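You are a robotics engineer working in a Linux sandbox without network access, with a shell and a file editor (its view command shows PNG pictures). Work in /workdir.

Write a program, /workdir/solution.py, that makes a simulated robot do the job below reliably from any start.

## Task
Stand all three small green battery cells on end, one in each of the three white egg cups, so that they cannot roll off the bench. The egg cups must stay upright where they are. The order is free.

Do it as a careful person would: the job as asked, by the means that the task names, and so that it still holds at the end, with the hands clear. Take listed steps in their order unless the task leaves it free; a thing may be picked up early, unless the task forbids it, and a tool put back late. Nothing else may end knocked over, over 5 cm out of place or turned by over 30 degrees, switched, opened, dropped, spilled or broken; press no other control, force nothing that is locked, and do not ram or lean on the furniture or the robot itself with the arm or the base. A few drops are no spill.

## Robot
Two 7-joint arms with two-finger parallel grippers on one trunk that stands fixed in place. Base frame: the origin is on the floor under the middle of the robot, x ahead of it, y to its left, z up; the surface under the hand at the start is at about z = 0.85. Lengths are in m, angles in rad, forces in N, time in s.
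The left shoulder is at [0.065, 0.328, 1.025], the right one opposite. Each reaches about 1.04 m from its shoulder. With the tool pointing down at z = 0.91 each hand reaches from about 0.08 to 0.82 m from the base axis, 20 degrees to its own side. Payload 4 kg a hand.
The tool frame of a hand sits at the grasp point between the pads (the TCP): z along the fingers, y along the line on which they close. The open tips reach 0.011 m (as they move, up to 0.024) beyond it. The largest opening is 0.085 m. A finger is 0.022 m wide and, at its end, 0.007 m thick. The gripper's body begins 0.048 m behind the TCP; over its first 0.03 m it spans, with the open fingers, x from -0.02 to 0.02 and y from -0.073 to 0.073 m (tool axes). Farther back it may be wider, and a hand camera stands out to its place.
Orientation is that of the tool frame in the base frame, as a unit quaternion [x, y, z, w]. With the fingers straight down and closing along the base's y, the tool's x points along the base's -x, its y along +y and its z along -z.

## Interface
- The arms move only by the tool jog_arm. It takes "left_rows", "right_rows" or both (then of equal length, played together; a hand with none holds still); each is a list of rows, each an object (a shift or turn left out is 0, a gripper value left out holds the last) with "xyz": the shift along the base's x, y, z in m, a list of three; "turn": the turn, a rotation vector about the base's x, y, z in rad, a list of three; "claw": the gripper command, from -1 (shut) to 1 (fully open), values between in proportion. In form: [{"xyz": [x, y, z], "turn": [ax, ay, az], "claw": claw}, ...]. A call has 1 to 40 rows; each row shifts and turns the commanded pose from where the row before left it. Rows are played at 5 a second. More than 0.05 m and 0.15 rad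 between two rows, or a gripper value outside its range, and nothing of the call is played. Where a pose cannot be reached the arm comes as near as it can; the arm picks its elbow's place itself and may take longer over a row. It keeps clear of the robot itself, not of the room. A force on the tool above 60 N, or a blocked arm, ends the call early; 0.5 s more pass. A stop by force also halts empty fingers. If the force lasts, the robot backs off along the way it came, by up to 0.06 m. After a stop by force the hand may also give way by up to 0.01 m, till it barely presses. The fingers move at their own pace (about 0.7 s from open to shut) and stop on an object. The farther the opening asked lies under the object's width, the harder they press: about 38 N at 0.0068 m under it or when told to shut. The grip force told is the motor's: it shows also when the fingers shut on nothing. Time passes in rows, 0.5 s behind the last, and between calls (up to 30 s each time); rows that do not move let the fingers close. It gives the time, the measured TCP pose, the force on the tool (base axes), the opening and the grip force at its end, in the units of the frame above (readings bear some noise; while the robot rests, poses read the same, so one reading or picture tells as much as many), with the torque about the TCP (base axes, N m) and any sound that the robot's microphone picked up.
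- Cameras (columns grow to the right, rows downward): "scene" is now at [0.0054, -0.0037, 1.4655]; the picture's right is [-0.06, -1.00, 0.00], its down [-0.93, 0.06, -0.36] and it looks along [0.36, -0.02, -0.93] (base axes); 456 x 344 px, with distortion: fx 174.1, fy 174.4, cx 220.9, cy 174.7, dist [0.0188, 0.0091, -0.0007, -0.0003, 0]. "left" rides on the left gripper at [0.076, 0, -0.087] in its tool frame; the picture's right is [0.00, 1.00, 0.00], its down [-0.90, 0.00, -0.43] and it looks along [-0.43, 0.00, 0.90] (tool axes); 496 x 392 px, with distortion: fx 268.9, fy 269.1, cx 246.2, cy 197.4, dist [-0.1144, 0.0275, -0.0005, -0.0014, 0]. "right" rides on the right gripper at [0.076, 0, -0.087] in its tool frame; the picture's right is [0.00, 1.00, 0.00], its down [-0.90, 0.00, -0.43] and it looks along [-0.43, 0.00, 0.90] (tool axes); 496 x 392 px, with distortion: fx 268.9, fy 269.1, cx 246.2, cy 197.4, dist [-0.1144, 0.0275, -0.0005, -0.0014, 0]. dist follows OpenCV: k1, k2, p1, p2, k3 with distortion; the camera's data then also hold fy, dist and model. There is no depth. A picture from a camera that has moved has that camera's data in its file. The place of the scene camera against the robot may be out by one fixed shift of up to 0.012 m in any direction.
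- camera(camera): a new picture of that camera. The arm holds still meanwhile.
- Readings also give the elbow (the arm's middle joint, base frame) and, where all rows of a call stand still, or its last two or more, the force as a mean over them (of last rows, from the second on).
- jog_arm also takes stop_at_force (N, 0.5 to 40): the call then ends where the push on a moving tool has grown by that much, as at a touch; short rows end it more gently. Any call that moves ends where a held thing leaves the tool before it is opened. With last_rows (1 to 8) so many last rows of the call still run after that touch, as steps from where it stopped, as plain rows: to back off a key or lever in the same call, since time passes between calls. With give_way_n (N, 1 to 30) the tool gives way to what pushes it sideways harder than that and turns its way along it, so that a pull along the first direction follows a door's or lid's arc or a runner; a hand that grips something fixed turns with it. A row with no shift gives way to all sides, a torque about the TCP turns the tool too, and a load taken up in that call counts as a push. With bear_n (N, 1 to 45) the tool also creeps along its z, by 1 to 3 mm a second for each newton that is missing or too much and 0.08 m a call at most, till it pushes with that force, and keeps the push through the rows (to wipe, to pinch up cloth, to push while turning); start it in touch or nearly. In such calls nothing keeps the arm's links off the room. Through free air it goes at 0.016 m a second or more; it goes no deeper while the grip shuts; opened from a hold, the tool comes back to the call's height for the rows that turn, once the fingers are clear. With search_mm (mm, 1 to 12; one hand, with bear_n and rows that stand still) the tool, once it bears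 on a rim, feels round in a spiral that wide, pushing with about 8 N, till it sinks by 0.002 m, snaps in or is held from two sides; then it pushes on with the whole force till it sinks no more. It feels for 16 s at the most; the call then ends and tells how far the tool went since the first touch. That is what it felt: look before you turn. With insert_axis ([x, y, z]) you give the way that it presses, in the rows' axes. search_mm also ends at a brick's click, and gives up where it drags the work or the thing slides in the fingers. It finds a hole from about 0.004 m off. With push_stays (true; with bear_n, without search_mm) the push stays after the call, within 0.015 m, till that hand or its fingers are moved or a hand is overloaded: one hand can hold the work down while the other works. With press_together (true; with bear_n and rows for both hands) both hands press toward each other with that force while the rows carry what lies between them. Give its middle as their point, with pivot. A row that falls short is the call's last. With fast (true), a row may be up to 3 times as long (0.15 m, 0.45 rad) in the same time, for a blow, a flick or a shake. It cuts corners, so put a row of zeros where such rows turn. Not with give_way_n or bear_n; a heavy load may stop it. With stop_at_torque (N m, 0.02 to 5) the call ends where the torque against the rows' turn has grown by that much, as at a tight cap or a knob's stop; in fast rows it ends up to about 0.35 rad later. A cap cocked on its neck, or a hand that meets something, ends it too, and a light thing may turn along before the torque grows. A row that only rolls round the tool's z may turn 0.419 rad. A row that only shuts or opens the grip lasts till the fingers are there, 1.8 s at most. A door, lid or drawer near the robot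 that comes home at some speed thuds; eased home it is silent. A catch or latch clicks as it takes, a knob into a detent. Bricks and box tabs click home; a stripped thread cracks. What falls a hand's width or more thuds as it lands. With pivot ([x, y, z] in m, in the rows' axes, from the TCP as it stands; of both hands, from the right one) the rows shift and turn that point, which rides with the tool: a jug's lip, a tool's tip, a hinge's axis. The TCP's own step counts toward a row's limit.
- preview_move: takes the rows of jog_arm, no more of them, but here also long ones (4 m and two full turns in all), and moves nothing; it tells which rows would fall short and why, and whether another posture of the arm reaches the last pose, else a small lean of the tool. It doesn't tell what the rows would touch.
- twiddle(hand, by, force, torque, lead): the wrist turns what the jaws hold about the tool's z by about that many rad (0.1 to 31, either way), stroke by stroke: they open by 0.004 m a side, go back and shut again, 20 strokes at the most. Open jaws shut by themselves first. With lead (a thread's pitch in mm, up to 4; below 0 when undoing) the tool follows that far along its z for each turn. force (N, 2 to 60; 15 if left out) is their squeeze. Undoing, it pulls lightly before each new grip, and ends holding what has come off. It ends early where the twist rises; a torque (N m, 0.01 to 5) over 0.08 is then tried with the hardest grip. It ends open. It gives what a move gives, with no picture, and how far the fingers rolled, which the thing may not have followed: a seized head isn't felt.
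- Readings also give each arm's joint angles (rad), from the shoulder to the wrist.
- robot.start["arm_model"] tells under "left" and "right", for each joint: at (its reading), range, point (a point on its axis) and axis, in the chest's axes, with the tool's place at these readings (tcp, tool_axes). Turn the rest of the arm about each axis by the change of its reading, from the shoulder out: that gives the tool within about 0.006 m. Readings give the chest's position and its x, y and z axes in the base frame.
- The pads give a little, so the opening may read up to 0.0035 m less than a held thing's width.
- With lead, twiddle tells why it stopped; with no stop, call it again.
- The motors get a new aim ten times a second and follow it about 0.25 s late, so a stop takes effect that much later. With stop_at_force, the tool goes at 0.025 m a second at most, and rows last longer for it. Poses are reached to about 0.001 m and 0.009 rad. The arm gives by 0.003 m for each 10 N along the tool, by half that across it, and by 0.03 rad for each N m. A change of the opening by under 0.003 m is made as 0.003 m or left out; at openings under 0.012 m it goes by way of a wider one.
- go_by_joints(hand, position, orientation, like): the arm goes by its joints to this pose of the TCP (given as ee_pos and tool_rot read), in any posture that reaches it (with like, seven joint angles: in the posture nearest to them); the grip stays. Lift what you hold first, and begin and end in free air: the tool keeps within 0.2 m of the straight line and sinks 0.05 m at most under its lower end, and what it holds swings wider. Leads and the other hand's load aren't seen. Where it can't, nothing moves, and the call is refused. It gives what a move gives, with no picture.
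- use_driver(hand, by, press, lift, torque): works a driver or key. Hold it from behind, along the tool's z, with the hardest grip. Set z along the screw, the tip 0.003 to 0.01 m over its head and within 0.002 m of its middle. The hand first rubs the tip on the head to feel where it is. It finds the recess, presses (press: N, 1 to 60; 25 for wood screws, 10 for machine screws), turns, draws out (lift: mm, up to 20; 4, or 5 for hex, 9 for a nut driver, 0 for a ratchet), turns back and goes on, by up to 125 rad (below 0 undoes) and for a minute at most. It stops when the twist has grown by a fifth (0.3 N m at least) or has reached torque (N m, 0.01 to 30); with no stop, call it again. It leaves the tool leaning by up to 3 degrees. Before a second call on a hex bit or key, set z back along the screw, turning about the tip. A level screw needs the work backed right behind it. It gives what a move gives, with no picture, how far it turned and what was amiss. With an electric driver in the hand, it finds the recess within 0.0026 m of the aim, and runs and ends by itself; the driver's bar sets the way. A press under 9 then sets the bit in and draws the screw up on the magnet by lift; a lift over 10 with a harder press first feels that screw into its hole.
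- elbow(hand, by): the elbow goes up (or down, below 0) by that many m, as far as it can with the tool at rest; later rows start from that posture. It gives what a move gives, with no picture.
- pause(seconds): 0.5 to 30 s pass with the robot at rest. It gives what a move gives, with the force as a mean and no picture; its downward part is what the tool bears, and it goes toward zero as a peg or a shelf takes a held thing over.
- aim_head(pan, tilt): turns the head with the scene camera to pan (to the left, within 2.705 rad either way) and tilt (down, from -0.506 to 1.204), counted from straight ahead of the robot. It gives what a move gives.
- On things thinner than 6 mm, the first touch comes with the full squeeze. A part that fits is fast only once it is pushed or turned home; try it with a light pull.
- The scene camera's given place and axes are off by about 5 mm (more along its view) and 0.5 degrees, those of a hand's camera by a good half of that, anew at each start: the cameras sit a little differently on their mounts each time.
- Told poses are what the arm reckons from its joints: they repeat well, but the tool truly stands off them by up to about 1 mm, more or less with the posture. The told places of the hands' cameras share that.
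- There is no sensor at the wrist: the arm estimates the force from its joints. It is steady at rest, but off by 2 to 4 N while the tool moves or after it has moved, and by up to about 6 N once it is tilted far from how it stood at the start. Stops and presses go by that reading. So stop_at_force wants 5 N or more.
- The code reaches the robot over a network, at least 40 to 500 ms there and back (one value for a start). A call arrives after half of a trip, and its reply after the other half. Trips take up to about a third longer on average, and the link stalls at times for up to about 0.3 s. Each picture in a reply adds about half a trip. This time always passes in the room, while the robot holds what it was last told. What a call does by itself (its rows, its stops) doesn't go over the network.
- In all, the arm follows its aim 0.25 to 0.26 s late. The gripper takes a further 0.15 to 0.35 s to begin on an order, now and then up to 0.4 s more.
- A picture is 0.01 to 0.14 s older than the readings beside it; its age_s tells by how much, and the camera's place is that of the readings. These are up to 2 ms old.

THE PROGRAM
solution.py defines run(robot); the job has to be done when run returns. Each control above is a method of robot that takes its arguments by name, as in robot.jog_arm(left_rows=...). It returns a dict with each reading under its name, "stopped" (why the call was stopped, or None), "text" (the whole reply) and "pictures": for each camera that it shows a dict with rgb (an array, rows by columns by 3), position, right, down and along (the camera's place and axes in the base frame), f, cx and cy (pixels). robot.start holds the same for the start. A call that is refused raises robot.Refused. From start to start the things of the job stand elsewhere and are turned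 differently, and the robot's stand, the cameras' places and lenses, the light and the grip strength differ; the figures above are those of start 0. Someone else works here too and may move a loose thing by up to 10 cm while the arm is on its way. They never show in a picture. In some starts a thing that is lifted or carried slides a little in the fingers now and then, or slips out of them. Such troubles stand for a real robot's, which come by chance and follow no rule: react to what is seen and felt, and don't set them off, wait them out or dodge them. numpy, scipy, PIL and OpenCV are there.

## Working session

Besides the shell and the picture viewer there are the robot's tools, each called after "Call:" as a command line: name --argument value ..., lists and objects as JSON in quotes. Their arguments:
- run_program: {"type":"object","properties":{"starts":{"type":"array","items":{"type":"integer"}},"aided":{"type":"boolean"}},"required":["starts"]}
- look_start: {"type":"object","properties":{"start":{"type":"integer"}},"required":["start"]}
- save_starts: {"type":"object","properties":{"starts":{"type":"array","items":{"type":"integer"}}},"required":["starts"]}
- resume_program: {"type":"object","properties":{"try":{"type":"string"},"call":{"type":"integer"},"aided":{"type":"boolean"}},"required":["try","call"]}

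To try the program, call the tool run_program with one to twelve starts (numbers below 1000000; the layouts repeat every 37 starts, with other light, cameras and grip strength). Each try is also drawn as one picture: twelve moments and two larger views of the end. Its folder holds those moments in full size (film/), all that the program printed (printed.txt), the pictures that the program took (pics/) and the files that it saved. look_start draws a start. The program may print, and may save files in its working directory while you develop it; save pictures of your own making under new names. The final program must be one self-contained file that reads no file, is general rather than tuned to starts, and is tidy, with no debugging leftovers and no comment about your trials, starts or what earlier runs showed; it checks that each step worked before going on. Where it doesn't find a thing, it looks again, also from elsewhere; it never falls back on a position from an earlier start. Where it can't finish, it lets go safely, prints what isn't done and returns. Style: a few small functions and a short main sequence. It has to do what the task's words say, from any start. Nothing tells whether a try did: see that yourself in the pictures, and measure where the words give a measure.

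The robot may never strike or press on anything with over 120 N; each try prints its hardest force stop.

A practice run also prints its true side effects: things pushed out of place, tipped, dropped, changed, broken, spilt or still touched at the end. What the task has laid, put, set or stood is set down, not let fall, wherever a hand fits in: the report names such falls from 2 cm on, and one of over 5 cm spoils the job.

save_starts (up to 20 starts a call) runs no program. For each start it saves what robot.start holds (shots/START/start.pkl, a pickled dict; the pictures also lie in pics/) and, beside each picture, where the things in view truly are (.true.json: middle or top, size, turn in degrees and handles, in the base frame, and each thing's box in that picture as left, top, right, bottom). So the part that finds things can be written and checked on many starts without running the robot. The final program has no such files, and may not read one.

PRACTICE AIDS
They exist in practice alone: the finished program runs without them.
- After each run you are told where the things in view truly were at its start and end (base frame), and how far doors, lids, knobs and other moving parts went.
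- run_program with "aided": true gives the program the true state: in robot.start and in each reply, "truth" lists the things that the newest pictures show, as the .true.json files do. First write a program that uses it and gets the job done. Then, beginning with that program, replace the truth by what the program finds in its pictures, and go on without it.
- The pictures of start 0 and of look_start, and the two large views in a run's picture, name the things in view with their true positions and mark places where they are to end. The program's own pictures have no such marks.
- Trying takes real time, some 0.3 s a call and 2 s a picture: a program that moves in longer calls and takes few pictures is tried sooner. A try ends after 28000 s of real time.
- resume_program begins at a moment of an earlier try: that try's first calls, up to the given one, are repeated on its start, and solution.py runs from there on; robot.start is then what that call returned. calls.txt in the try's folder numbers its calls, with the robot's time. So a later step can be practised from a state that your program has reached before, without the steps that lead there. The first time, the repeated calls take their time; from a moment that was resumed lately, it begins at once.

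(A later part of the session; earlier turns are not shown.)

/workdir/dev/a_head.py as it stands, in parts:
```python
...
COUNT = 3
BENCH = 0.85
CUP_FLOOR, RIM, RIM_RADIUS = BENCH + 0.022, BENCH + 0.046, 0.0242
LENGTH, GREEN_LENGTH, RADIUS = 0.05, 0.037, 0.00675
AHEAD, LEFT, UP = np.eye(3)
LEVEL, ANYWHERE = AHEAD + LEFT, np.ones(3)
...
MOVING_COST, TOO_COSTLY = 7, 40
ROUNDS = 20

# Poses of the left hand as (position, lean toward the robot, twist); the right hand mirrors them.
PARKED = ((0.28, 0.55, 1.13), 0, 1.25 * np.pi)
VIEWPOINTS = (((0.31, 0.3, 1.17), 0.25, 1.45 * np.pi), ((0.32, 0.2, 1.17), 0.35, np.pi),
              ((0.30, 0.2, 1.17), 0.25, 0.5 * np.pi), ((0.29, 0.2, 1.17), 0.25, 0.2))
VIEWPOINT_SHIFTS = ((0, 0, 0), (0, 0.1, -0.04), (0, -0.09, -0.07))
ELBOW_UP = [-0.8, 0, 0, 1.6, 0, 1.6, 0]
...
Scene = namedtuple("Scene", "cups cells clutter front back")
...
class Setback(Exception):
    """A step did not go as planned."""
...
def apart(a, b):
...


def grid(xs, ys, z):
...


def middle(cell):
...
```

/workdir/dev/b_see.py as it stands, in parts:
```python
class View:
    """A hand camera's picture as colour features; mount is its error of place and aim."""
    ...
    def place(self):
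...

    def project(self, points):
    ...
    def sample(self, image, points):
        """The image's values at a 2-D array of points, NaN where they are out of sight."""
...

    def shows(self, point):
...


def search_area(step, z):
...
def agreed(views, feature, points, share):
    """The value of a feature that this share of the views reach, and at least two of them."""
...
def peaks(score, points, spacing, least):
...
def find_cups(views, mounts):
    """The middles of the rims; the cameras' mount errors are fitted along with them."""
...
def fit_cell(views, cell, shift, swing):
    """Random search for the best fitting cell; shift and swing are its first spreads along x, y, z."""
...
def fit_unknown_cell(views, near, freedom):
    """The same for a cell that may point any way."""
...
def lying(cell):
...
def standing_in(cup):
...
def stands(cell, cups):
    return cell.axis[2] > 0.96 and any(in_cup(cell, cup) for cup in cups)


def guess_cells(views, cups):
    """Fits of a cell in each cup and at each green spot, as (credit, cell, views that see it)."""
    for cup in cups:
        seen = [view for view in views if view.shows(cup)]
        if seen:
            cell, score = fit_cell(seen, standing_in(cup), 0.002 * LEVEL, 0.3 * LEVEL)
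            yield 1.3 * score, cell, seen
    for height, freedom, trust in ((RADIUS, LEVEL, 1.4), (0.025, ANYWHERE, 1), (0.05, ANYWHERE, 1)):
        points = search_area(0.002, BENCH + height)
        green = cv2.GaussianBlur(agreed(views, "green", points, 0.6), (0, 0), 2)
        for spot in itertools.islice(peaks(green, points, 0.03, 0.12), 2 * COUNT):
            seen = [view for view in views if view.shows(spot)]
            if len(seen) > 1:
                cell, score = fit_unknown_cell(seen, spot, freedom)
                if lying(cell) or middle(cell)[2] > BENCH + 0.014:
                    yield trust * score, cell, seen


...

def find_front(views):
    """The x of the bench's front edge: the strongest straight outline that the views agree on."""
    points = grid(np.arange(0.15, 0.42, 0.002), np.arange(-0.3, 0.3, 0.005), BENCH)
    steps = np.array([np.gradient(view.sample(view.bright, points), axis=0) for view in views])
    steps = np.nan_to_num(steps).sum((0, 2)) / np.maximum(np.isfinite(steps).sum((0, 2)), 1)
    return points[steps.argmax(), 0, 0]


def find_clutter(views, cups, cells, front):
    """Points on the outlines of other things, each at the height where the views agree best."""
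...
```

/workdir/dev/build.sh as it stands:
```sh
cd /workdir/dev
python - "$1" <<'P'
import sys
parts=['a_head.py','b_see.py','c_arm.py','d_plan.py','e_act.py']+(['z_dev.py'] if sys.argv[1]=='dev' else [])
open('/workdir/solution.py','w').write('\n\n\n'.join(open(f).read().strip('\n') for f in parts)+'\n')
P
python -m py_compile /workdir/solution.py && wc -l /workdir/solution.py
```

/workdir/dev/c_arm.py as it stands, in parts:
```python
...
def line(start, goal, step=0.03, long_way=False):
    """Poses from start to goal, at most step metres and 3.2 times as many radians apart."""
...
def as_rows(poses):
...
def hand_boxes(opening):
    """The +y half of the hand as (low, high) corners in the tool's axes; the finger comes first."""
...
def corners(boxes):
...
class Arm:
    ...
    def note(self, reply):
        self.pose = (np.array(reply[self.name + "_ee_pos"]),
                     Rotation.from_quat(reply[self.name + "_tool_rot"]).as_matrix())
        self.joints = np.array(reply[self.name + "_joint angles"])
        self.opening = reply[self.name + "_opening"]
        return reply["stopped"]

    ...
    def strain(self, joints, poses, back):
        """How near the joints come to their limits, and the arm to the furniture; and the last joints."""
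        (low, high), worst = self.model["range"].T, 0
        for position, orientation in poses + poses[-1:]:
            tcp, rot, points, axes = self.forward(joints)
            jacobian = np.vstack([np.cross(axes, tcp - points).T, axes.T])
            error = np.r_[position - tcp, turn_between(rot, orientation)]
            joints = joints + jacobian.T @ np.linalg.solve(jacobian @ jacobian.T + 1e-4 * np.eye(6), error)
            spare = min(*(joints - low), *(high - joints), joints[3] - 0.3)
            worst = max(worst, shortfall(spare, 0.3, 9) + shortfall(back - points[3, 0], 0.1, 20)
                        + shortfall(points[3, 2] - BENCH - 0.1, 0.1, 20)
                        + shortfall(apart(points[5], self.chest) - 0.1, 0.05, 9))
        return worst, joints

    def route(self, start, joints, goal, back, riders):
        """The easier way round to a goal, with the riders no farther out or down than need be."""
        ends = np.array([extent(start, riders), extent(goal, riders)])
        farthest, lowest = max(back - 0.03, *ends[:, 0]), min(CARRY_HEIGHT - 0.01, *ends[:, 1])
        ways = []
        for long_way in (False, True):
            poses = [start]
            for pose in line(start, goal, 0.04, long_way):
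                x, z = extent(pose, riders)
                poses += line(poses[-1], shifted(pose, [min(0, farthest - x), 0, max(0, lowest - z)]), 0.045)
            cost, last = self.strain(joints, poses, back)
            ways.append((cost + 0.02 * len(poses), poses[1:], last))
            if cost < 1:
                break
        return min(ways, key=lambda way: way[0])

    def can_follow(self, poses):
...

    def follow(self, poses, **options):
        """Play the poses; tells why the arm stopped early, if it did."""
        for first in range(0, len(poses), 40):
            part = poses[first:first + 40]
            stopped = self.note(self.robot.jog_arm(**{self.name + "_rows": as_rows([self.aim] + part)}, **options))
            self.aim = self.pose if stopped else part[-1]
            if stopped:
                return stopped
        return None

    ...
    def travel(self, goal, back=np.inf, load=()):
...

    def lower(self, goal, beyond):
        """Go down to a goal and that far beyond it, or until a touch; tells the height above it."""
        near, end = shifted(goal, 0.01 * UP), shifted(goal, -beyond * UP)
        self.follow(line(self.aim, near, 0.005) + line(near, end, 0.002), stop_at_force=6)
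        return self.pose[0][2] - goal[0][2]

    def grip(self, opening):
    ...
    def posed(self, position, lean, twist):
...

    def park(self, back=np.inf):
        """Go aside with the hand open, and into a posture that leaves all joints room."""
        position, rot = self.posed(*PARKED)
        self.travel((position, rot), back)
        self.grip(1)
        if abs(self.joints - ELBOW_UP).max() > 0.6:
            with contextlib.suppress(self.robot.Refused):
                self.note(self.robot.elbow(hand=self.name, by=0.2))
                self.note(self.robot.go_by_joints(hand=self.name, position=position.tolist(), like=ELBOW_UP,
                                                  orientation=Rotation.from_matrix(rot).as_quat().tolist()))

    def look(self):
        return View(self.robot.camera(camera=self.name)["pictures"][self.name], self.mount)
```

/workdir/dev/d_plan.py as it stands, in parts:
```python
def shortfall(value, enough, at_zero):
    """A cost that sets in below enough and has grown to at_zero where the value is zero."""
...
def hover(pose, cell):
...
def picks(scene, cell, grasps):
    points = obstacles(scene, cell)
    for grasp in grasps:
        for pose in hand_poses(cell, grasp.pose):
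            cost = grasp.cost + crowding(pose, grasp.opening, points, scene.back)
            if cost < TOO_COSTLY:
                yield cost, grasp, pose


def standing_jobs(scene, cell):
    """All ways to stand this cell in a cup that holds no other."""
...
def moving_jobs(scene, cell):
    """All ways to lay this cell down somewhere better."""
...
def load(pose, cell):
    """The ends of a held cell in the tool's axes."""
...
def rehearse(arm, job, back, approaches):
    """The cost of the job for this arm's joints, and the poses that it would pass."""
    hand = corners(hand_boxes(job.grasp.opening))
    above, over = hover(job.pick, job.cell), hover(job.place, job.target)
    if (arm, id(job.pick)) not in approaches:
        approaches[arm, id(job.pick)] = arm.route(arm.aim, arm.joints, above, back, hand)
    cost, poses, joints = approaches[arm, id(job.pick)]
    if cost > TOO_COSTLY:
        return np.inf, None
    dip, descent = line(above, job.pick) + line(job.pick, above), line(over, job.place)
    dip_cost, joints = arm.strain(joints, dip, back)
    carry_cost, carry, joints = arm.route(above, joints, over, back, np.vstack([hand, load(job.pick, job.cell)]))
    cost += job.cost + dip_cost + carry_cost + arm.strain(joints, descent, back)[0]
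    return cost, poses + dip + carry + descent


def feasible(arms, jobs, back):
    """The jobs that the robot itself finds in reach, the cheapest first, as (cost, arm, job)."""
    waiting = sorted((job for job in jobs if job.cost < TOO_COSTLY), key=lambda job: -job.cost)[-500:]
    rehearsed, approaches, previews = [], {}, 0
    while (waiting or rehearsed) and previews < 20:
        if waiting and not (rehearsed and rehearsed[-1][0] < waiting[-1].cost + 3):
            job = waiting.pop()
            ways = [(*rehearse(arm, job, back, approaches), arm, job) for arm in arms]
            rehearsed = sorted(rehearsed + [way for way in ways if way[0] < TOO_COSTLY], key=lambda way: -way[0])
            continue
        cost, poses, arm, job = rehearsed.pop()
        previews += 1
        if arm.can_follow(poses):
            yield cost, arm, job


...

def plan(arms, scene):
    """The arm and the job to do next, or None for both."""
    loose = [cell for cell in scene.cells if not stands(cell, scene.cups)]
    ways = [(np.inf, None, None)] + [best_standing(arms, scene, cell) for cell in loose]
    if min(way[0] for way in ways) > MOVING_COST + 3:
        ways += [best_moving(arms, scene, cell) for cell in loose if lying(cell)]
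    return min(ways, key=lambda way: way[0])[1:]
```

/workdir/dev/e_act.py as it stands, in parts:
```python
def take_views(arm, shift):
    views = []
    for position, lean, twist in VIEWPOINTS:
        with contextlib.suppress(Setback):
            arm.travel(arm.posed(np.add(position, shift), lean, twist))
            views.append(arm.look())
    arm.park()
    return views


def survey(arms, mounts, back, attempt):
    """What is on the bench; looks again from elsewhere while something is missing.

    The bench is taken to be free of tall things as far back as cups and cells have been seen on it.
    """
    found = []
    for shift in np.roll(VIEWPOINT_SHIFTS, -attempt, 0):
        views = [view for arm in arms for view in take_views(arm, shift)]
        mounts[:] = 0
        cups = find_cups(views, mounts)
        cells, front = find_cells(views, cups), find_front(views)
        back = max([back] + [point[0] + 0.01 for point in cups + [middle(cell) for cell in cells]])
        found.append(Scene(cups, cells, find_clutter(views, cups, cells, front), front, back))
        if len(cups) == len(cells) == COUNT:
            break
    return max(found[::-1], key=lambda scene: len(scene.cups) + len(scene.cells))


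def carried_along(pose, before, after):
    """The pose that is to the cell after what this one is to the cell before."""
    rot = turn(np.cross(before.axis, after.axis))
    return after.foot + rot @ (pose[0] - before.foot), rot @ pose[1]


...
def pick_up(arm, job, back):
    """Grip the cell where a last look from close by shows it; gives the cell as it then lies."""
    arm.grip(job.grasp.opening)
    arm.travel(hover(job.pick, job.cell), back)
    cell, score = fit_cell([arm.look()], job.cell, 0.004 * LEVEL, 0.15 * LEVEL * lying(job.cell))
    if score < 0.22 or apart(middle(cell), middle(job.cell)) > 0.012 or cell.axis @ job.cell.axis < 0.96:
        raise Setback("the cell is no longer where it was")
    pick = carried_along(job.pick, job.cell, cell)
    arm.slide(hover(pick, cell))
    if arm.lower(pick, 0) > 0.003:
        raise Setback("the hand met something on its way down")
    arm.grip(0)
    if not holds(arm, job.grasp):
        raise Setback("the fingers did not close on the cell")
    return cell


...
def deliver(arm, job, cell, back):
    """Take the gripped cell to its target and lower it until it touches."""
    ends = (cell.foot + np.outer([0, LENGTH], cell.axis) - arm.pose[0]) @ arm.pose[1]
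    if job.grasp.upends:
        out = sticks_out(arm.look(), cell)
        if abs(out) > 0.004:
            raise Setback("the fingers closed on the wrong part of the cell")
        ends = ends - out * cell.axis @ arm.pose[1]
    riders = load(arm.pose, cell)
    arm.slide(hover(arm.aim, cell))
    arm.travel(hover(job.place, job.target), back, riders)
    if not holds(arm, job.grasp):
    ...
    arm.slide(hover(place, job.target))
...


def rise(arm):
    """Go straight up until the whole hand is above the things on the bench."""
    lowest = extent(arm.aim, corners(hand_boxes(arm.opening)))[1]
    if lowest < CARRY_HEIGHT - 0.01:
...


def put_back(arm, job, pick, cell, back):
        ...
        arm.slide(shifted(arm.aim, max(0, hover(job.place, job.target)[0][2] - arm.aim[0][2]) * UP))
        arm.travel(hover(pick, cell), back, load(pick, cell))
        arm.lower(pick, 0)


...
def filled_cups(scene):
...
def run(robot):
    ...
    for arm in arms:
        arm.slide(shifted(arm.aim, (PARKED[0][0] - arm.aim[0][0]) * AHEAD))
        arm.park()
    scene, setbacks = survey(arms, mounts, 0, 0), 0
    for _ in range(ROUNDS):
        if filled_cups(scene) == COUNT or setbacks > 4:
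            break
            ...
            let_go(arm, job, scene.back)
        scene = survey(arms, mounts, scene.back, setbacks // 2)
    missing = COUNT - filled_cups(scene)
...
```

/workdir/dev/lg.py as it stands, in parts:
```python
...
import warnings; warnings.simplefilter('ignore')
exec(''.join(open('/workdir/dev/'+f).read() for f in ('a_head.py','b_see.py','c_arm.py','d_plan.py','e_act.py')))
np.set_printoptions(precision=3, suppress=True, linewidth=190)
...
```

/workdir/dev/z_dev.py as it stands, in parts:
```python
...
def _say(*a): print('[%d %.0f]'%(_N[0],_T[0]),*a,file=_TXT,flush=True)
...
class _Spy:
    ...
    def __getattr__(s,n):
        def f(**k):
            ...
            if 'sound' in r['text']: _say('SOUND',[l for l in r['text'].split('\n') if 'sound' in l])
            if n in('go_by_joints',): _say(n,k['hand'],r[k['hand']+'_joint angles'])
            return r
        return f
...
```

```bash
cd /workdir/dev; tail -1 ../runs/006_start0/dev.txt; python - <<'E'
s=open('b_see.py').read()
a=s.index('def guess_cells'); b=s.index('def find_front')
s=s[:a]+'''def green_within(view, cup):
    offsets = np.arange(-0.02, 0.0205, 0.001)
    points = grid(cup[0] + offsets, cup[1] + offsets, RIM)
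    return np.percentile(view.sample(view.green, points)[apart(points, cup) < 0.02], 96)


def paint_out(views, cell):
    """Take a cell's green out of the views, so that it isn't found twice."""
    for view in views:
        ends = view.project(cell.foot + np.outer([0, GREEN_LENGTH], cell.axis)).T
        width = view.picture["f"] * 3 * RADIUS / np.linalg.norm(cell.foot - view.place()[0])
        cv2.line(view.green, *ends.clip(-9999, 9999).astype(int), -0.2, int(width) + 1)


def find_cells(views, cups):
    """The cells in the cups, then those that lie on the bench, then any in other postures."""
    cells = []
    for cup in cups:
        seen = [view for view in views if view.shows(cup)]
        if seen and np.mean([green_within(view, cup) for view in seen]) > 0.16:
            cells.append(fit_cell(seen, standing_in(cup), 0.002 * LEVEL, 0.4 * LEVEL)[0])
            paint_out(views, cells[-1])
    for height, freedom in ((RADIUS, LEVEL), (0.025, ANYWHERE), (0.05, ANYWHERE)):
        points = search_area(0.002, BENCH + height)
        green = cv2.GaussianBlur(agreed(views, "green", points, 0.6), (0, 0), 2)
        for spot in itertools.islice(peaks(green, points, 0.025, 0.12), 2 * COUNT):
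            seen = [view for view in views if view.shows(spot)]
            if len(seen) > 1 and len(cells) < COUNT:
                cell, score = fit_unknown_cell(seen, spot, freedom)
                if score > 0.25 and (lying(cell) or middle(cell)[2] > BENCH + 0.01):
                    cells.append(cell)
                    paint_out(views, cell)
    return cells


'''+s[b:]
s=s.replace("cell.axis[2] > 0.96 and","cell.axis[2] > 0.94 and")
open('b_see.py','w').write(s)

s=open('d_plan.py').read()
a=s.index('def feasible'); b=s.index('def plan(')
s=s[:a]+'''def rehearsals(arms, jobs, back):
    """The jobs that suit an arm, roughly the cheapest first, as (cost, arm, job, poses)."""
    waiting = sorted((job for job in jobs if job.cost < TOO_COSTLY), key=lambda job: -job.cost)[-500:]
    ways, approaches = [], {}
    while waiting or ways:
        if ways and (not waiting or ways[-1][0] < waiting[-1].cost + 3):
            yield ways.pop()
        else:
            job = waiting.pop()
            ways += [rehearse(arm, job, back, approaches) for arm in arms]
            ways = sorted((way for way in ways if way[0] < TOO_COSTLY), key=lambda way: -way[0])


def best_standing(arms, scene, cell):
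    for cost, arm, job, poses in itertools.islice(rehearsals(arms, standing_jobs(scene, cell), scene.back), 25):
        if arm.can_follow(poses):
            return cost, arm, job
    return NO_WAY


def best_moving(arms, scene, cell):
    """A move after which the cell can be stood up, at the cost of both."""
    tried = []
    for cost, arm, job, poses in itertools.islice(rehearsals(arms, moving_jobs(scene, cell), scene.back), 60):
        if all(apart(job.target.foot, way[2].target.foot) > 0.05 for way in tried) and arm.can_follow(poses):
            later = scene._replace(cells=[job.target if other is cell else other for other in scene.cells])
            tried.append((cost + best_standing(arms, later, job.target)[0], arm, job))
            if tried[-1][0] < cost + MOVING_COST or len(tried) > 3:
                break
    return min(tried, key=lambda way: way[0], default=NO_WAY)


'''+s[b:]
s=s.replace("ways = [(np.inf, None, None)] +","ways = [NO_WAY] +").replace("        return np.inf, None\n","        return NO_WAY\n").replace("return cost, poses + dip + carry + descent","return cost, arm, job, poses + dip + carry + descent")
open('d_plan.py','w').write(s)
s=open('a_head.py').read()
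open('a_head.py','w').write(s.replace("ROUNDS = 20\n","NO_WAY = (np.inf, None, None)\nROUNDS = 20\n"))
s=open('e_act.py').read()
a=s.index('    found = []'); b=s.index('def carried_along')
s=s[:a]+'''    taken = []
    for shift in VIEWPOINT_SHIFTS:
        taken += [view for arm in arms for view in take_views(arm, shift)]
        views = [View(view.picture, view.mount) for view in taken]
        mounts[:] = 0
        cups = find_cups(views, mounts)
        cells, front = find_cells(views, cups), find_front(views)
        if len(cups) == len(cells) == COUNT:
            break
    back = max([back] + [point[0] + 0.01 for point in cups + [middle(cell) for cell in cells]])
    return Scene(cups, cells, find_clutter(views, cups, cells, front), front, back)


'''+s[b:]
s=s.replace("def survey(arms, mounts, back, attempt):","def survey(arms, mounts, back):").replace("survey(arms, mounts, 0, 0), 0","survey(arms, mounts, 0), 0").replace(", scene.back, setbacks // 2)",", scene.back)")
s=s.replace("for _ in range(ROUNDS):\n        if filled_cups(scene) == COUNT or setbacks > 4:","for _ in range(ROUNDS):\n        if filled_cups(scene) == COUNT or setbacks > 3:")
open('e_act.py','w').write(s)
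E
bash build.sh dev; python - <<'E'
from lg import *
L=pickle.load(open('/workdir/runs/006_start0/log.pkl','rb'))
for i in range(140,162):
    n,k,r=L[i]
    if 'right_joint angles' in r: print(i,n,np.array(r['right_joint angles']),r['right_elbow'],r['right_ee_pos'])
E
```

```text
[630 1517] end real 1584
845 /workdir/solution.py
142 jog_arm [-0.37  -0.01   0.421  1.599  0.002  1.55   0.009] [0.0559, -0.3351, 1.446] [0.2832, -0.5532, 1.1304]
143 jog_arm [ 0.77   0.234 -0.307  2.128  0.321  0.187 -0.283] [0.132, -0.2681, 1.435] [0.3057, 0.0942, 0.9609]
145 jog_arm [ 0.827  0.232 -0.257  2.124  0.344  0.19  -0.332] [0.1291, -0.2639, 1.4349] [0.3059, 0.0967, 0.9608]
146 jog_arm [ 1.138  0.415  0.122  2.251  0.382 -0.145 -0.393] [0.1369, -0.177, 1.4091] [0.3057, 0.096, 0.8765]
147 jog_arm [ 1.138  0.415  0.122  2.251  0.382 -0.145 -0.393] [0.1369, -0.177, 1.4091] [0.3056, 0.0961, 0.8766]
149 jog_arm [ 0.826  0.234 -0.258  2.128  0.354  0.188 -0.342] [0.129, -0.2629, 1.4349] [0.3058, 0.0958, 0.9599]
150 jog_arm [ 0.555  0.391 -0.387  2.152  1.208 -0.454  2.501] [0.1979, -0.2521, 1.415] [0.2766, 0.174, 0.9856]
152 jog_arm [ 0.565  0.386 -0.389  2.154  1.196 -0.445  2.503] [0.1951, -0.2521, 1.416] [0.273, 0.1755, 0.9875]
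153 jog_arm [ 0.691  0.538 -0.239  2.224  0.888 -0.593  2.875] [0.229, -0.1979, 1.3872] [0.2725, 0.176, 0.9221]
154 jog_arm [ 0.691  0.538 -0.239  2.224  0.888 -0.593  2.873] [0.229, -0.1979, 1.3872] [0.2725, 0.1759, 0.922]
155 jog_arm [ 0.581  0.403 -0.368  2.164  1.148 -0.461  2.566] [0.1992, -0.2459, 1.4131] [0.2737, 0.1751, 0.9791]
156 jog_arm [-0.944 -0.075 -0.215  1.71   3.06  -1.56  -2.69 ] [0.0359, -0.307, 1.4441] [0.274, -0.4851, 1.1148]
157 jog_arm [-2.602 -0.183 -1.532  1.574  2.96  -1.573 -2.857] [0.1249, -0.2773, 1.437] [0.2815, -0.5505, 1.1277]
158 jog_arm [-2.595 -0.182 -1.529  1.576  2.962 -1.571 -2.857] [0.1249, -0.2773, 1.437] [0.2814, -0.5505, 1.1277]
159 elbow [-2.655 -0.094 -1.703  1.576  3.051 -1.552 -2.972] [0.095, -0.2971, 1.4429] [0.2813, -0.5506, 1.1277]
160 jog_arm [-2.649 -0.093 -1.702  1.576  3.053 -1.552 -2.974] [0.0938, -0.2982, 1.443] [0.2813, -0.5506, 1.1277]
```

```bash
cd /workdir/dev; python - <<'E'
s=open('c_arm.py').read()
s=s.replace("""            worst = max(worst, shortfall(spare, 0.3, 9) + shortfall(back - points[3, 0], 0.1, 20)
""","""            worst = max(worst, shortfall(spare, 0.3, 9) + shortfall(joints[5] - 0.1, 0.3, 25)
                        + shortfall(back - points[3, 0], 0.1, 20)
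""")
a=s.index('    def follow(self'); b=s.index('    def lower(self')
s=s[:a]+'''    def way_to(self, goal, back=np.inf, load=()):
        riders = np.vstack([corners(hand_boxes(self.opening)), *load])
        return self.route(self.aim, self.joints, goal, back, riders)[1]

    def follow(self, poses):
        stopped = play({self: poses})
        if stopped:
            raise Setback(stopped)

    def slide(self, goal):
        self.follow(line(self.aim, goal))

'''+s[b:]
s=s.replace("self.follow(line(self.aim, near, 0.005) + line(near, end, 0.002), stop_at_force=6)","play({self: line(self.aim, near, 0.005) + line(near, end, 0.002)}, stop_at_force=6)")
a=s.index('    def park(self'); b=s.index('    def look(self')
s=s[:a]+'''    def straighten(self):
        """At the parking place, take up the posture that leaves all joints room."""
        if abs(self.joints - ELBOW_UP).max() > 0.7:
            with contextlib.suppress(self.robot.Refused):
                self.note(self.robot.elbow(hand=self.name, by=0.2))
                self.note(self.robot.go_by_joints(hand=self.name, position=self.aim[0].tolist(), like=ELBOW_UP,
                                                  orientation=Rotation.from_matrix(self.aim[1]).as_quat().tolist()))

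'''+s[b:]
s=s.replace("line(start, goal, 0.04, long_way)","line(start, goal, 0.044, long_way)").replace("max(0, lowest - z)]), 0.045)","max(0, lowest - z)]), 0.046)")
s=s.rstrip('\n')+'''


def play(ways, **options):
    """Move one arm or both through their poses; tells why they stopped early, if they did."""
    robot, count = next(iter(ways)).robot, max(map(len, ways.values()))
    for first in range(0, count, 40):
        parts = {arm: (poses + poses[-1:] * count)[first:min(first + 40, count)] for arm, poses in ways.items()}
        reply = robot.jog_arm(**{arm.name + "_rows": as_rows([arm.aim] + parts[arm]) for arm in ways}, **options)
        for arm in ways:
            arm.note(reply)
            arm.aim = arm.pose if reply["stopped"] else parts[arm][-1]
        if reply["stopped"]:
            return reply["stopped"]
    return None


def park(arms, back=np.inf):
    if not play({arm: arm.way_to(arm.posed(*PARKED), back) for arm in arms}):
        for arm in arms:
            arm.straighten()
'''
s=s.replace('''        self.opening = reply[self.name + "_opening"]
        return reply["stopped"]''','''        self.opening = reply[self.name + "_opening"]''')
open('c_arm.py','w').write(s)
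s=open('e_act.py').read()
a=s.index('def take_views'); b=s.index('def survey')
s=s[:a]+'''def take_views(arms, shift):
    views = []
    for position, lean, twist in VIEWPOINTS:
        play({arm: arm.way_to(arm.posed(np.add(position, shift), lean, twist)) for arm in arms})
        views += [arm.look() for arm in arms]
    park(arms)
    return views


'''+s[b:]
s=s.replace("taken += [view for arm in arms for view in take_views(arm, shift)]","taken += take_views(arms, shift)")
s=s.replace("arm.travel(hover(job.pick, job.cell), back)","arm.follow(arm.way_to(hover(job.pick, job.cell), back))")
s=s.replace("arm.travel(hover(job.place, job.target), back, riders)","arm.follow(arm.way_to(hover(job.place, job.target), back, riders))")
s=s.replace("arm.travel(hover(pick, cell), back, load(pick, cell))","arm.follow(arm.way_to(hover(pick, cell), back, load(pick, cell)))")
s=s.replace("    rise(arm)\n    arm.park(back)","    rise(arm)\n    park([arm], back)\n    arm.grip(1)")
s=s.replace("* AHEAD))\n        arm.park()\n","* AHEAD))\n    park(arms)\n")
open('e_act.py','w').write(s)
s=open('a_head.py').read()
open('a_head.py','w').write(s.replace("(0, -0.09, -0.07)","(0.02, -0.04, -0.07)"))
s=open('z_dev.py').read()
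s=s.replace("            if n in('go_by_joints',): _say(n,k['hand'],r[k['hand']+'_joint angles'])\n","")
open('z_dev.py','w').write(s)
E
bash build.sh dev;export OMP_NUM_THREADS=1; (python t_plan.py $(seq 0 2 26) > p0.txt &  python t_plan.py $(seq 1 2 26) > p1.txt; wait); sort -n p0.txt p1.txt | grep -E 'FAIL| [12][0-9]/[23]|/1[6-9]|/[23][0-9]'; cat p0.txt p1.txt | grep -o '[lr][mE] ' | wc -l
```

```text
852 /workdir/solution.py
2 back 0.41 lU 0/3 35@194>164 | rU 6/6 35@284>149 | rm 17/18 45@199>99sk | rU 0/3 35@280>270 4s
5 back 0.40 rU 0/1 35@180>164 | rE 11/13 30@262>89 | rU 0/2 35@180>135 | lU 21/24 35@86>240 32s
15 back 0.43 lU 0/6 35@249>194 | lm 8/9 30@212>80 | lU 0/1 45@260>180 | rm 19/21 30@165>280 | rU 0/1 45@100>164 20s
17 back 0.38 rE 10/13 30@126>230 | lU 0/1 35@140>164 | rm 10/11 15@206>80 | rU 0/2 45@260>149 | rm 16/17 15@138>280sk | lU 0/1 45@100>240 6s
22 back 0.42 rm 10/11 30@166>99 | rU 0/1 45@280>164 | rm 11/12 45@154>99 | rU 0/1 45@280>164 | rE 19/20 45@198>190 | lU 0/3 45@100>135 10s
23 back 0.43 lU 0/2 45@211>149 | rm 7/8 15@271>180 | rU 0/1 35@180>164 | rm 33/33 45@208>160sk | rU 0/1 45@160>164 7s
55
```

```bash
cd /workdir; ls; ls dev runs; cat dev/build.sh; cat dev/a_head.py; cat dev/b_see.py
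```

```text
__pycache__
dev
pics
runs
shots
solution.py
start0
dev:
a_head.py
b_see.py
build.sh
c_arm.py
crop.py
d_plan.py
data.py
e1.py
e2.py
e3.py
e_act.py
exlib.py
handview.py
kin.py
lg.py
m.png
m2.png
mont.py
obs.py
p0.txt
p1.txt
p_motion.py
summ.py
survey_sim.py
t1.py
t_close.py
t_crop.py
t_cup.py
t_dbg.py
t_plan.py
t_see.py
v0.py
v1.py
w1.py
w2.py
z_dev.py

runs:
003_start0
004_start0
005_start11
005_start15
005_start17
005_start2
005_start21
005_start22
005_start24
005_start3
005_start4
005_start5
005_start8
005_start9
006_start0
006_start9
cd /workdir/dev
python - "$1" <<'P'
import sys
parts=['a_head.py','b_see.py','c_arm.py','d_plan.py','e_act.py']+(['z_dev.py'] if sys.argv[1]=='dev' else [])
open('/workdir/solution.py','w').write('\n\n\n'.join(open(f).read().strip('\n') for f in parts)+'\n')
P
python -m py_compile /workdir/solution.py && wc -l /workdir/solution.py
"""Stand three green battery cells on their flat ends, one in each of three egg cups.

Each round surveys the bench with both hand cameras, plans one move and carries it out.
A cell is gripped at its silver end by a leaning hand, which then leans the other way to
upend it. A cell that leaves no room for that grip is first laid down in a better place.
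Poses are (position, rotation matrix) pairs in the robot's base frame.
"""
import contextlib
import itertools
from collections import namedtuple

import cv2
import numpy as np
from scipy import ndimage
from scipy.optimize import least_squares
from scipy.spatial.transform import Rotation

COUNT = 3
BENCH = 0.85
CUP_FLOOR, RIM, RIM_RADIUS = BENCH + 0.022, BENCH + 0.046, 0.0242
LENGTH, GREEN_LENGTH, RADIUS = 0.05, 0.037, 0.00675
AHEAD, LEFT, UP = np.eye(3)
LEVEL, ANYWHERE = AHEAD + LEFT, np.ones(3)
FINGERS_DOWN = np.diag([-1.0, 1.0, -1.0])

CARRY_HEIGHT = BENCH + 0.09
MOVING_COST, TOO_COSTLY = 7, 40
NO_WAY = (np.inf, None, None)
ROUNDS = 20

# Poses of the left hand as (position, lean toward the robot, twist); the right hand mirrors them.
PARKED = ((0.28, 0.55, 1.13), 0, 1.25 * np.pi)
VIEWPOINTS = (((0.31, 0.3, 1.17), 0.25, 1.45 * np.pi), ((0.32, 0.2, 1.17), 0.35, np.pi),
              ((0.30, 0.2, 1.17), 0.25, 0.5 * np.pi), ((0.29, 0.2, 1.17), 0.25, 0.2))
VIEWPOINT_SHIFTS = ((0, 0, 0), (0, 0.1, -0.04), (0.02, -0.04, -0.07))
ELBOW_UP = [-0.8, 0, 0, 1.6, 0, 1.6, 0]

Cell = namedtuple("Cell", "foot axis")
Scene = namedtuple("Scene", "cups cells clutter front back")
Grasp = namedtuple("Grasp", "cost pose held opening width upends")
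Job = namedtuple("Job", "cost cell grasp pick target place")


class Setback(Exception):
    """A step did not go as planned."""


def turn(vector):
    return cv2.Rodrigues(np.asarray(vector, float))[0]


def turn_between(a, b):
    return Rotation.from_matrix(b @ a.T).as_rotvec()


def unit(vectors):
    return vectors / (np.linalg.norm(vectors, axis=-1, keepdims=True) + 1e-12)


def level(angles):
    return np.stack([np.cos(angles), np.sin(angles), np.zeros_like(angles)], -1)


def apart(a, b):
    return np.linalg.norm((a - b)[..., :2], axis=-1)


def grid(xs, ys, z):
    return np.stack(np.broadcast_arrays(xs[:, None], ys[None], z), -1)


def middle(cell):
    return cell.foot + LENGTH / 2 * cell.axis

class View:
    """A hand camera's picture as colour features; mount is its error of place and aim."""

    def __init__(self, picture, mount):
        self.picture, self.mount = picture, mount
        smooth = cv2.GaussianBlur(picture["rgb"].astype("f4"), (0, 0), 0.6)
        red, green, blue = np.log(smooth + 8).transpose(2, 0, 1)
        row, column = np.indices(red.shape)
        fingers = (row > 228) & (abs(column - picture["cx"]) > 78) | (row > 345)
        colour = cv2.GaussianBlur(np.dstack([blue - red, 1.5 * (green - np.maximum(red, blue))]), (0, 0), 1.2)
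        features = (blue, blue - green, np.minimum(green - np.maximum(red, blue), 0.45),
                    np.linalg.norm(np.gradient(colour, axis=(0, 1)), axis=(0, 3)))
        self.bright, self.pale, self.green, self.edges = (np.where(fingers, np.nan, f) for f in features)

    def place(self):
        axes = np.array([self.picture[k] for k in ("right", "down", "along")])
        return self.picture["position"] + self.mount[:3] @ axes, turn(self.mount[3:]) @ axes

    def project(self, points):
        position, axes = self.place()
        local = (points - position) @ axes.T
        x, y = (local[..., i] / np.maximum(local[..., 2], 1e-3) for i in (0, 1))
        k1, k2, p1, p2, _ = self.picture["dist"]
        r2 = x * x + y * y
        gain = 1 + k1 * r2 + k2 * r2 * r2 + 2 * p1 * y + 2 * p2 * x
        return np.array([self.picture["cx"] + self.picture["f"] * (x * gain + p2 * r2),
                         self.picture["cy"] + self.picture["fy"] * (y * gain + p1 * r2)])

    def sample(self, image, points):
        """The image's values at a 2-D array of points, NaN where they are out of sight."""
        return cv2.remap(image, *self.project(points).astype("f4"), cv2.INTER_LINEAR, borderValue=np.nan)

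    def shows(self, point):
        around = point + 0.028 * level(np.arange(12) * np.pi / 6)
        return np.isfinite(self.sample(self.pale, around[None])).all()


def search_area(step, z):
    return grid(np.arange(0.16, 0.66, step), np.arange(-0.54, 0.54, step), z)


def agreed(views, feature, points, share):
    """The value of a feature that this share of the views reach, and at least two of them."""
    values = -np.sort([-view.sample(getattr(view, feature), points) for view in views], 0)
    rank = np.maximum(np.ceil(share * np.isfinite(values).sum(0)), 2).astype(int) - 1
    return np.nan_to_num(np.take_along_axis(values, rank[None], 0)[0], nan=-0.2)


def peaks(score, points, spacing, least):
    while score.max() > least:
        best = points.reshape(-1, 3)[score.argmax()]
        score = np.where(apart(points, best) < spacing, least, score)
        yield best


def rim_score(view, points):
    """How well a pale ring of a rim's size fits at each point of a level grid, from -1 to 1."""
    step = points[1, 0, 0] - points[0, 0, 0]
    half = round(RIM_RADIUS / step) + 4
    offsets = np.mgrid[-half:half + 1, -half:half + 1] * step
    radius = np.hypot(*offsets) + 1e-9
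    ring = np.exp(-0.5 * ((radius - RIM_RADIUS) / step) ** 2)
    score = 0
    for image in (view.bright, view.pale):
        slopes = np.array(np.gradient(view.sample(image, points), step))
        slopes = np.nan_to_num(slopes / np.hypot(np.hypot(*slopes), 60))
        for slope, kernel in zip(slopes, offsets / radius * ring / ring.sum()):
            score = score - cv2.filter2D(slope, -1, kernel, borderType=cv2.BORDER_CONSTANT) / 2
    return score


def fit_rim(view, near):
    """The middle of the rim within about 15 mm of a point, and how well it fits."""
    offsets = np.arange(-86, 87) * 0.0005
    points = grid(near[0] + offsets, near[1] + offsets, RIM)
    score, points = (cv2.resize(a[55:-55, 55:-55], None, fx=3, fy=3, interpolation=cv2.INTER_CUBIC)
                     for a in (rim_score(view, points), points))
    return points.reshape(-1, 3)[score.argmax()], score.max()


def find_cups(views, mounts):
    """The middles of the rims; the cameras' mount errors are fitted along with them."""
    points = search_area(0.001, RIM)
    votes = sum(np.maximum(cv2.dilate(rim_score(view, points), np.ones((13, 13))) - 0.35, 0) for view in views)
    rough = list(itertools.islice(peaks(cv2.GaussianBlur(votes, (0, 0), 4), points, 0.04, 0.2), COUNT))
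    fits = [(view, k, *fit_rim(view, cup)) for k, cup in enumerate(rough) for view in views if view.shows(cup)]
    sights = [(view, k, view.project(rim)) for view, k, rim, score in fits if score > 0.35]

    def misfit(values):
        mounts[:] = values[:12].reshape(2, 6)
        cups = np.c_[values[12:].reshape(-1, 2), [RIM] * len(rough)]
        pixels = [(view.project(cups[k]) - pixel) / 0.4 for view, k, pixel in sights]
        return np.concatenate(pixels + list(mounts / np.repeat([0.003, 0.005], 3)))

    first = np.concatenate([np.zeros(12)] + [cup[:2] for cup in rough])
    values = least_squares(misfit, first, loss="soft_l1", f_scale=1.5, x_scale=0.001).x
    misfit(values)
    return [np.r_[cup, RIM] for cup in values[12:].reshape(-1, 2)]


def on_cell(view, feet, axes, along, across):
    """Points on the side that each cell turns to the camera, or beside it, as (cell, point, xyz)."""
    sight = feet + GREEN_LENGTH / 2 * axes - view.place()[0]
    sideways = unit(np.cross(axes, sight))
    shows_foot = (sight * axes).sum(1, keepdims=True) > 0
    bulge = np.sqrt(np.maximum(RADIUS ** 2 - across ** 2, 0))
    bulge = bulge * np.where(shows_foot, np.clip(along / GREEN_LENGTH * 2 - 1, -1, 1), 1)
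    surface = np.stack(np.broadcast_arrays(along, across, bulge), -1)
    return feet[:, None] + surface @ np.stack([axes, sideways, np.cross(axes, sideways)], 1)


def body_score(view, feet, axes, visible=0.04):
    """How much greener than its border each guessed cell is, over a length from its foot."""
    along, across = np.mgrid[-2.5:visible / GREEN_LENGTH * 25, -7:8].reshape(2, -1)
    along, across = along * GREEN_LENGTH / 25, across * RADIUS / 4.5
    body = (abs(across) < RADIUS) & (along > 0) & (along < GREEN_LENGTH)
    green = view.sample(view.green, on_cell(view, feet, axes, along, across))
    return np.nan_to_num(green[:, body].mean(1) - green[:, ~body].mean(1))


def cap_score(views, cell):
    """How pale it is where the cell's silver cap would be."""
    along, across = np.mgrid[0.040:0.0485:0.001, -0.004:0.0045:0.001].reshape(2, -1)
    return np.nanmean([view.sample(view.pale, on_cell(view, cell.foot[None], cell.axis[None], along, across))
                    for view in views])


def fit_cell(views, cell, shift, swing):
    """Random search for the best fitting cell; shift and swing are its first spreads along x, y, z."""
    random = np.random.default_rng(0)
    for scale in 0.8 ** np.arange(18):
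        noise = scale * random.normal(size=(2, 60, 3)) * (np.arange(60) > 0)[:, None]
        axes = unit(cell.axis + noise[0] * swing)
        feet = cell.foot + noise[1] * shift + GREEN_LENGTH / 2 * (cell.axis - axes) * np.sign(shift)
        scores = np.mean([body_score(view, feet, axes) for view in views], 0)
        cell = Cell(feet[scores.argmax()], axes[scores.argmax()])
    return cell, scores.max()


def fit_unknown_cell(views, near, freedom):
    """The same for a cell that may point any way."""
    cell, _ = fit_cell(views, Cell(near - GREEN_LENGTH / 2 * AHEAD, AHEAD), 0.005 * freedom, 1.5 * freedom)
    flipped = Cell(cell.foot + GREEN_LENGTH * cell.axis, -cell.axis)
    return fit_cell(views, max(cell, flipped, key=lambda c: cap_score(views, c)), 0.002 * freedom, 0.1 * freedom)


def lying(cell):
    return cell.foot[2] < BENCH + RADIUS + 0.001 and abs(cell.axis[2]) < 0.01


def in_cup(cell, cup):
    return apart(middle(cell), cup) < RIM_RADIUS and middle(cell)[2] > CUP_FLOOR


def standing_in(cup):
    return Cell(np.r_[cup[:2], CUP_FLOOR], UP)


def stands(cell, cups):
    return cell.axis[2] > 0.94 and any(in_cup(cell, cup) for cup in cups)


def green_within(view, cup):
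    offsets = np.arange(-0.02, 0.0205, 0.001)
    points = grid(cup[0] + offsets, cup[1] + offsets, RIM)
    return np.percentile(view.sample(view.green, points)[apart(points, cup) < 0.02], 96)


def paint_out(views, cell):
    """Take a cell's green out of the views, so that it isn't found twice."""
    for view in views:
        ends = view.project(cell.foot + np.outer([0, GREEN_LENGTH], cell.axis)).T
        width = view.picture["f"] * 3 * RADIUS / np.linalg.norm(cell.foot - view.place()[0])
        cv2.line(view.green, *ends.clip(-9999, 9999).astype(int), -0.2, int(width) + 1)


def find_cells(views, cups):
    """The cells in the cups, then those that lie on the bench, then any in other postures."""
    cells = []
    for cup in cups:
        seen = [view for view in views if view.shows(cup)]
        if seen and np.mean([green_within(view, cup) for view in seen]) > 0.16:
            cells.append(fit_cell(seen, standing_in(cup), 0.002 * LEVEL, 0.4 * LEVEL)[0])
            paint_out(views, cells[-1])
    for height, freedom in ((RADIUS, LEVEL), (0.025, ANYWHERE), (0.05, ANYWHERE)):
        points = search_area(0.002, BENCH + height)
        green = cv2.GaussianBlur(agreed(views, "green", points, 0.6), (0, 0), 2)
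        for spot in itertools.islice(peaks(green, points, 0.025, 0.12), 2 * COUNT):
            seen = [view for view in views if view.shows(spot)]
            if len(seen) > 1 and len(cells) < COUNT:
                cell, score = fit_unknown_cell(seen, spot, freedom)
                if score > 0.25 and (lying(cell) or middle(cell)[2] > BENCH + 0.01):
                    cells.append(cell)
                    paint_out(views, cell)
    return cells


def find_front(views):
    """The x of the bench's front edge: the strongest straight outline that the views agree on."""
    points = grid(np.arange(0.15, 0.42, 0.002), np.arange(-0.3, 0.3, 0.005), BENCH)
    steps = np.array([np.gradient(view.sample(view.bright, points), axis=0) for view in views])
    steps = np.nan_to_num(steps).sum((0, 2)) / np.maximum(np.isfinite(steps).sum((0, 2)), 1)
    return points[steps.argmax(), 0, 0]


def find_clutter(views, cups, cells, front):
    """Points on the outlines of other things, each at the height where the views agree best."""
    heights = BENCH + np.arange(0, 0.036, 0.005)
    edges = np.array([agreed(views, "edges", search_area(0.004, z), 1) for z in heights])
    points = search_area(0.004, heights[edges.argmax(0)])[edges.max(0) > 0.06]
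    keep = points[:, 0] > front + 0.01
    for cup in cups:
        keep &= apart(points, cup) > RIM_RADIUS + 0.015
    for cell, along in itertools.product(cells, np.linspace(0, LENGTH, 6)):
        keep &= apart(points, cell.foot + along * cell.axis) > RADIUS + 0.009
    return points[keep]
```

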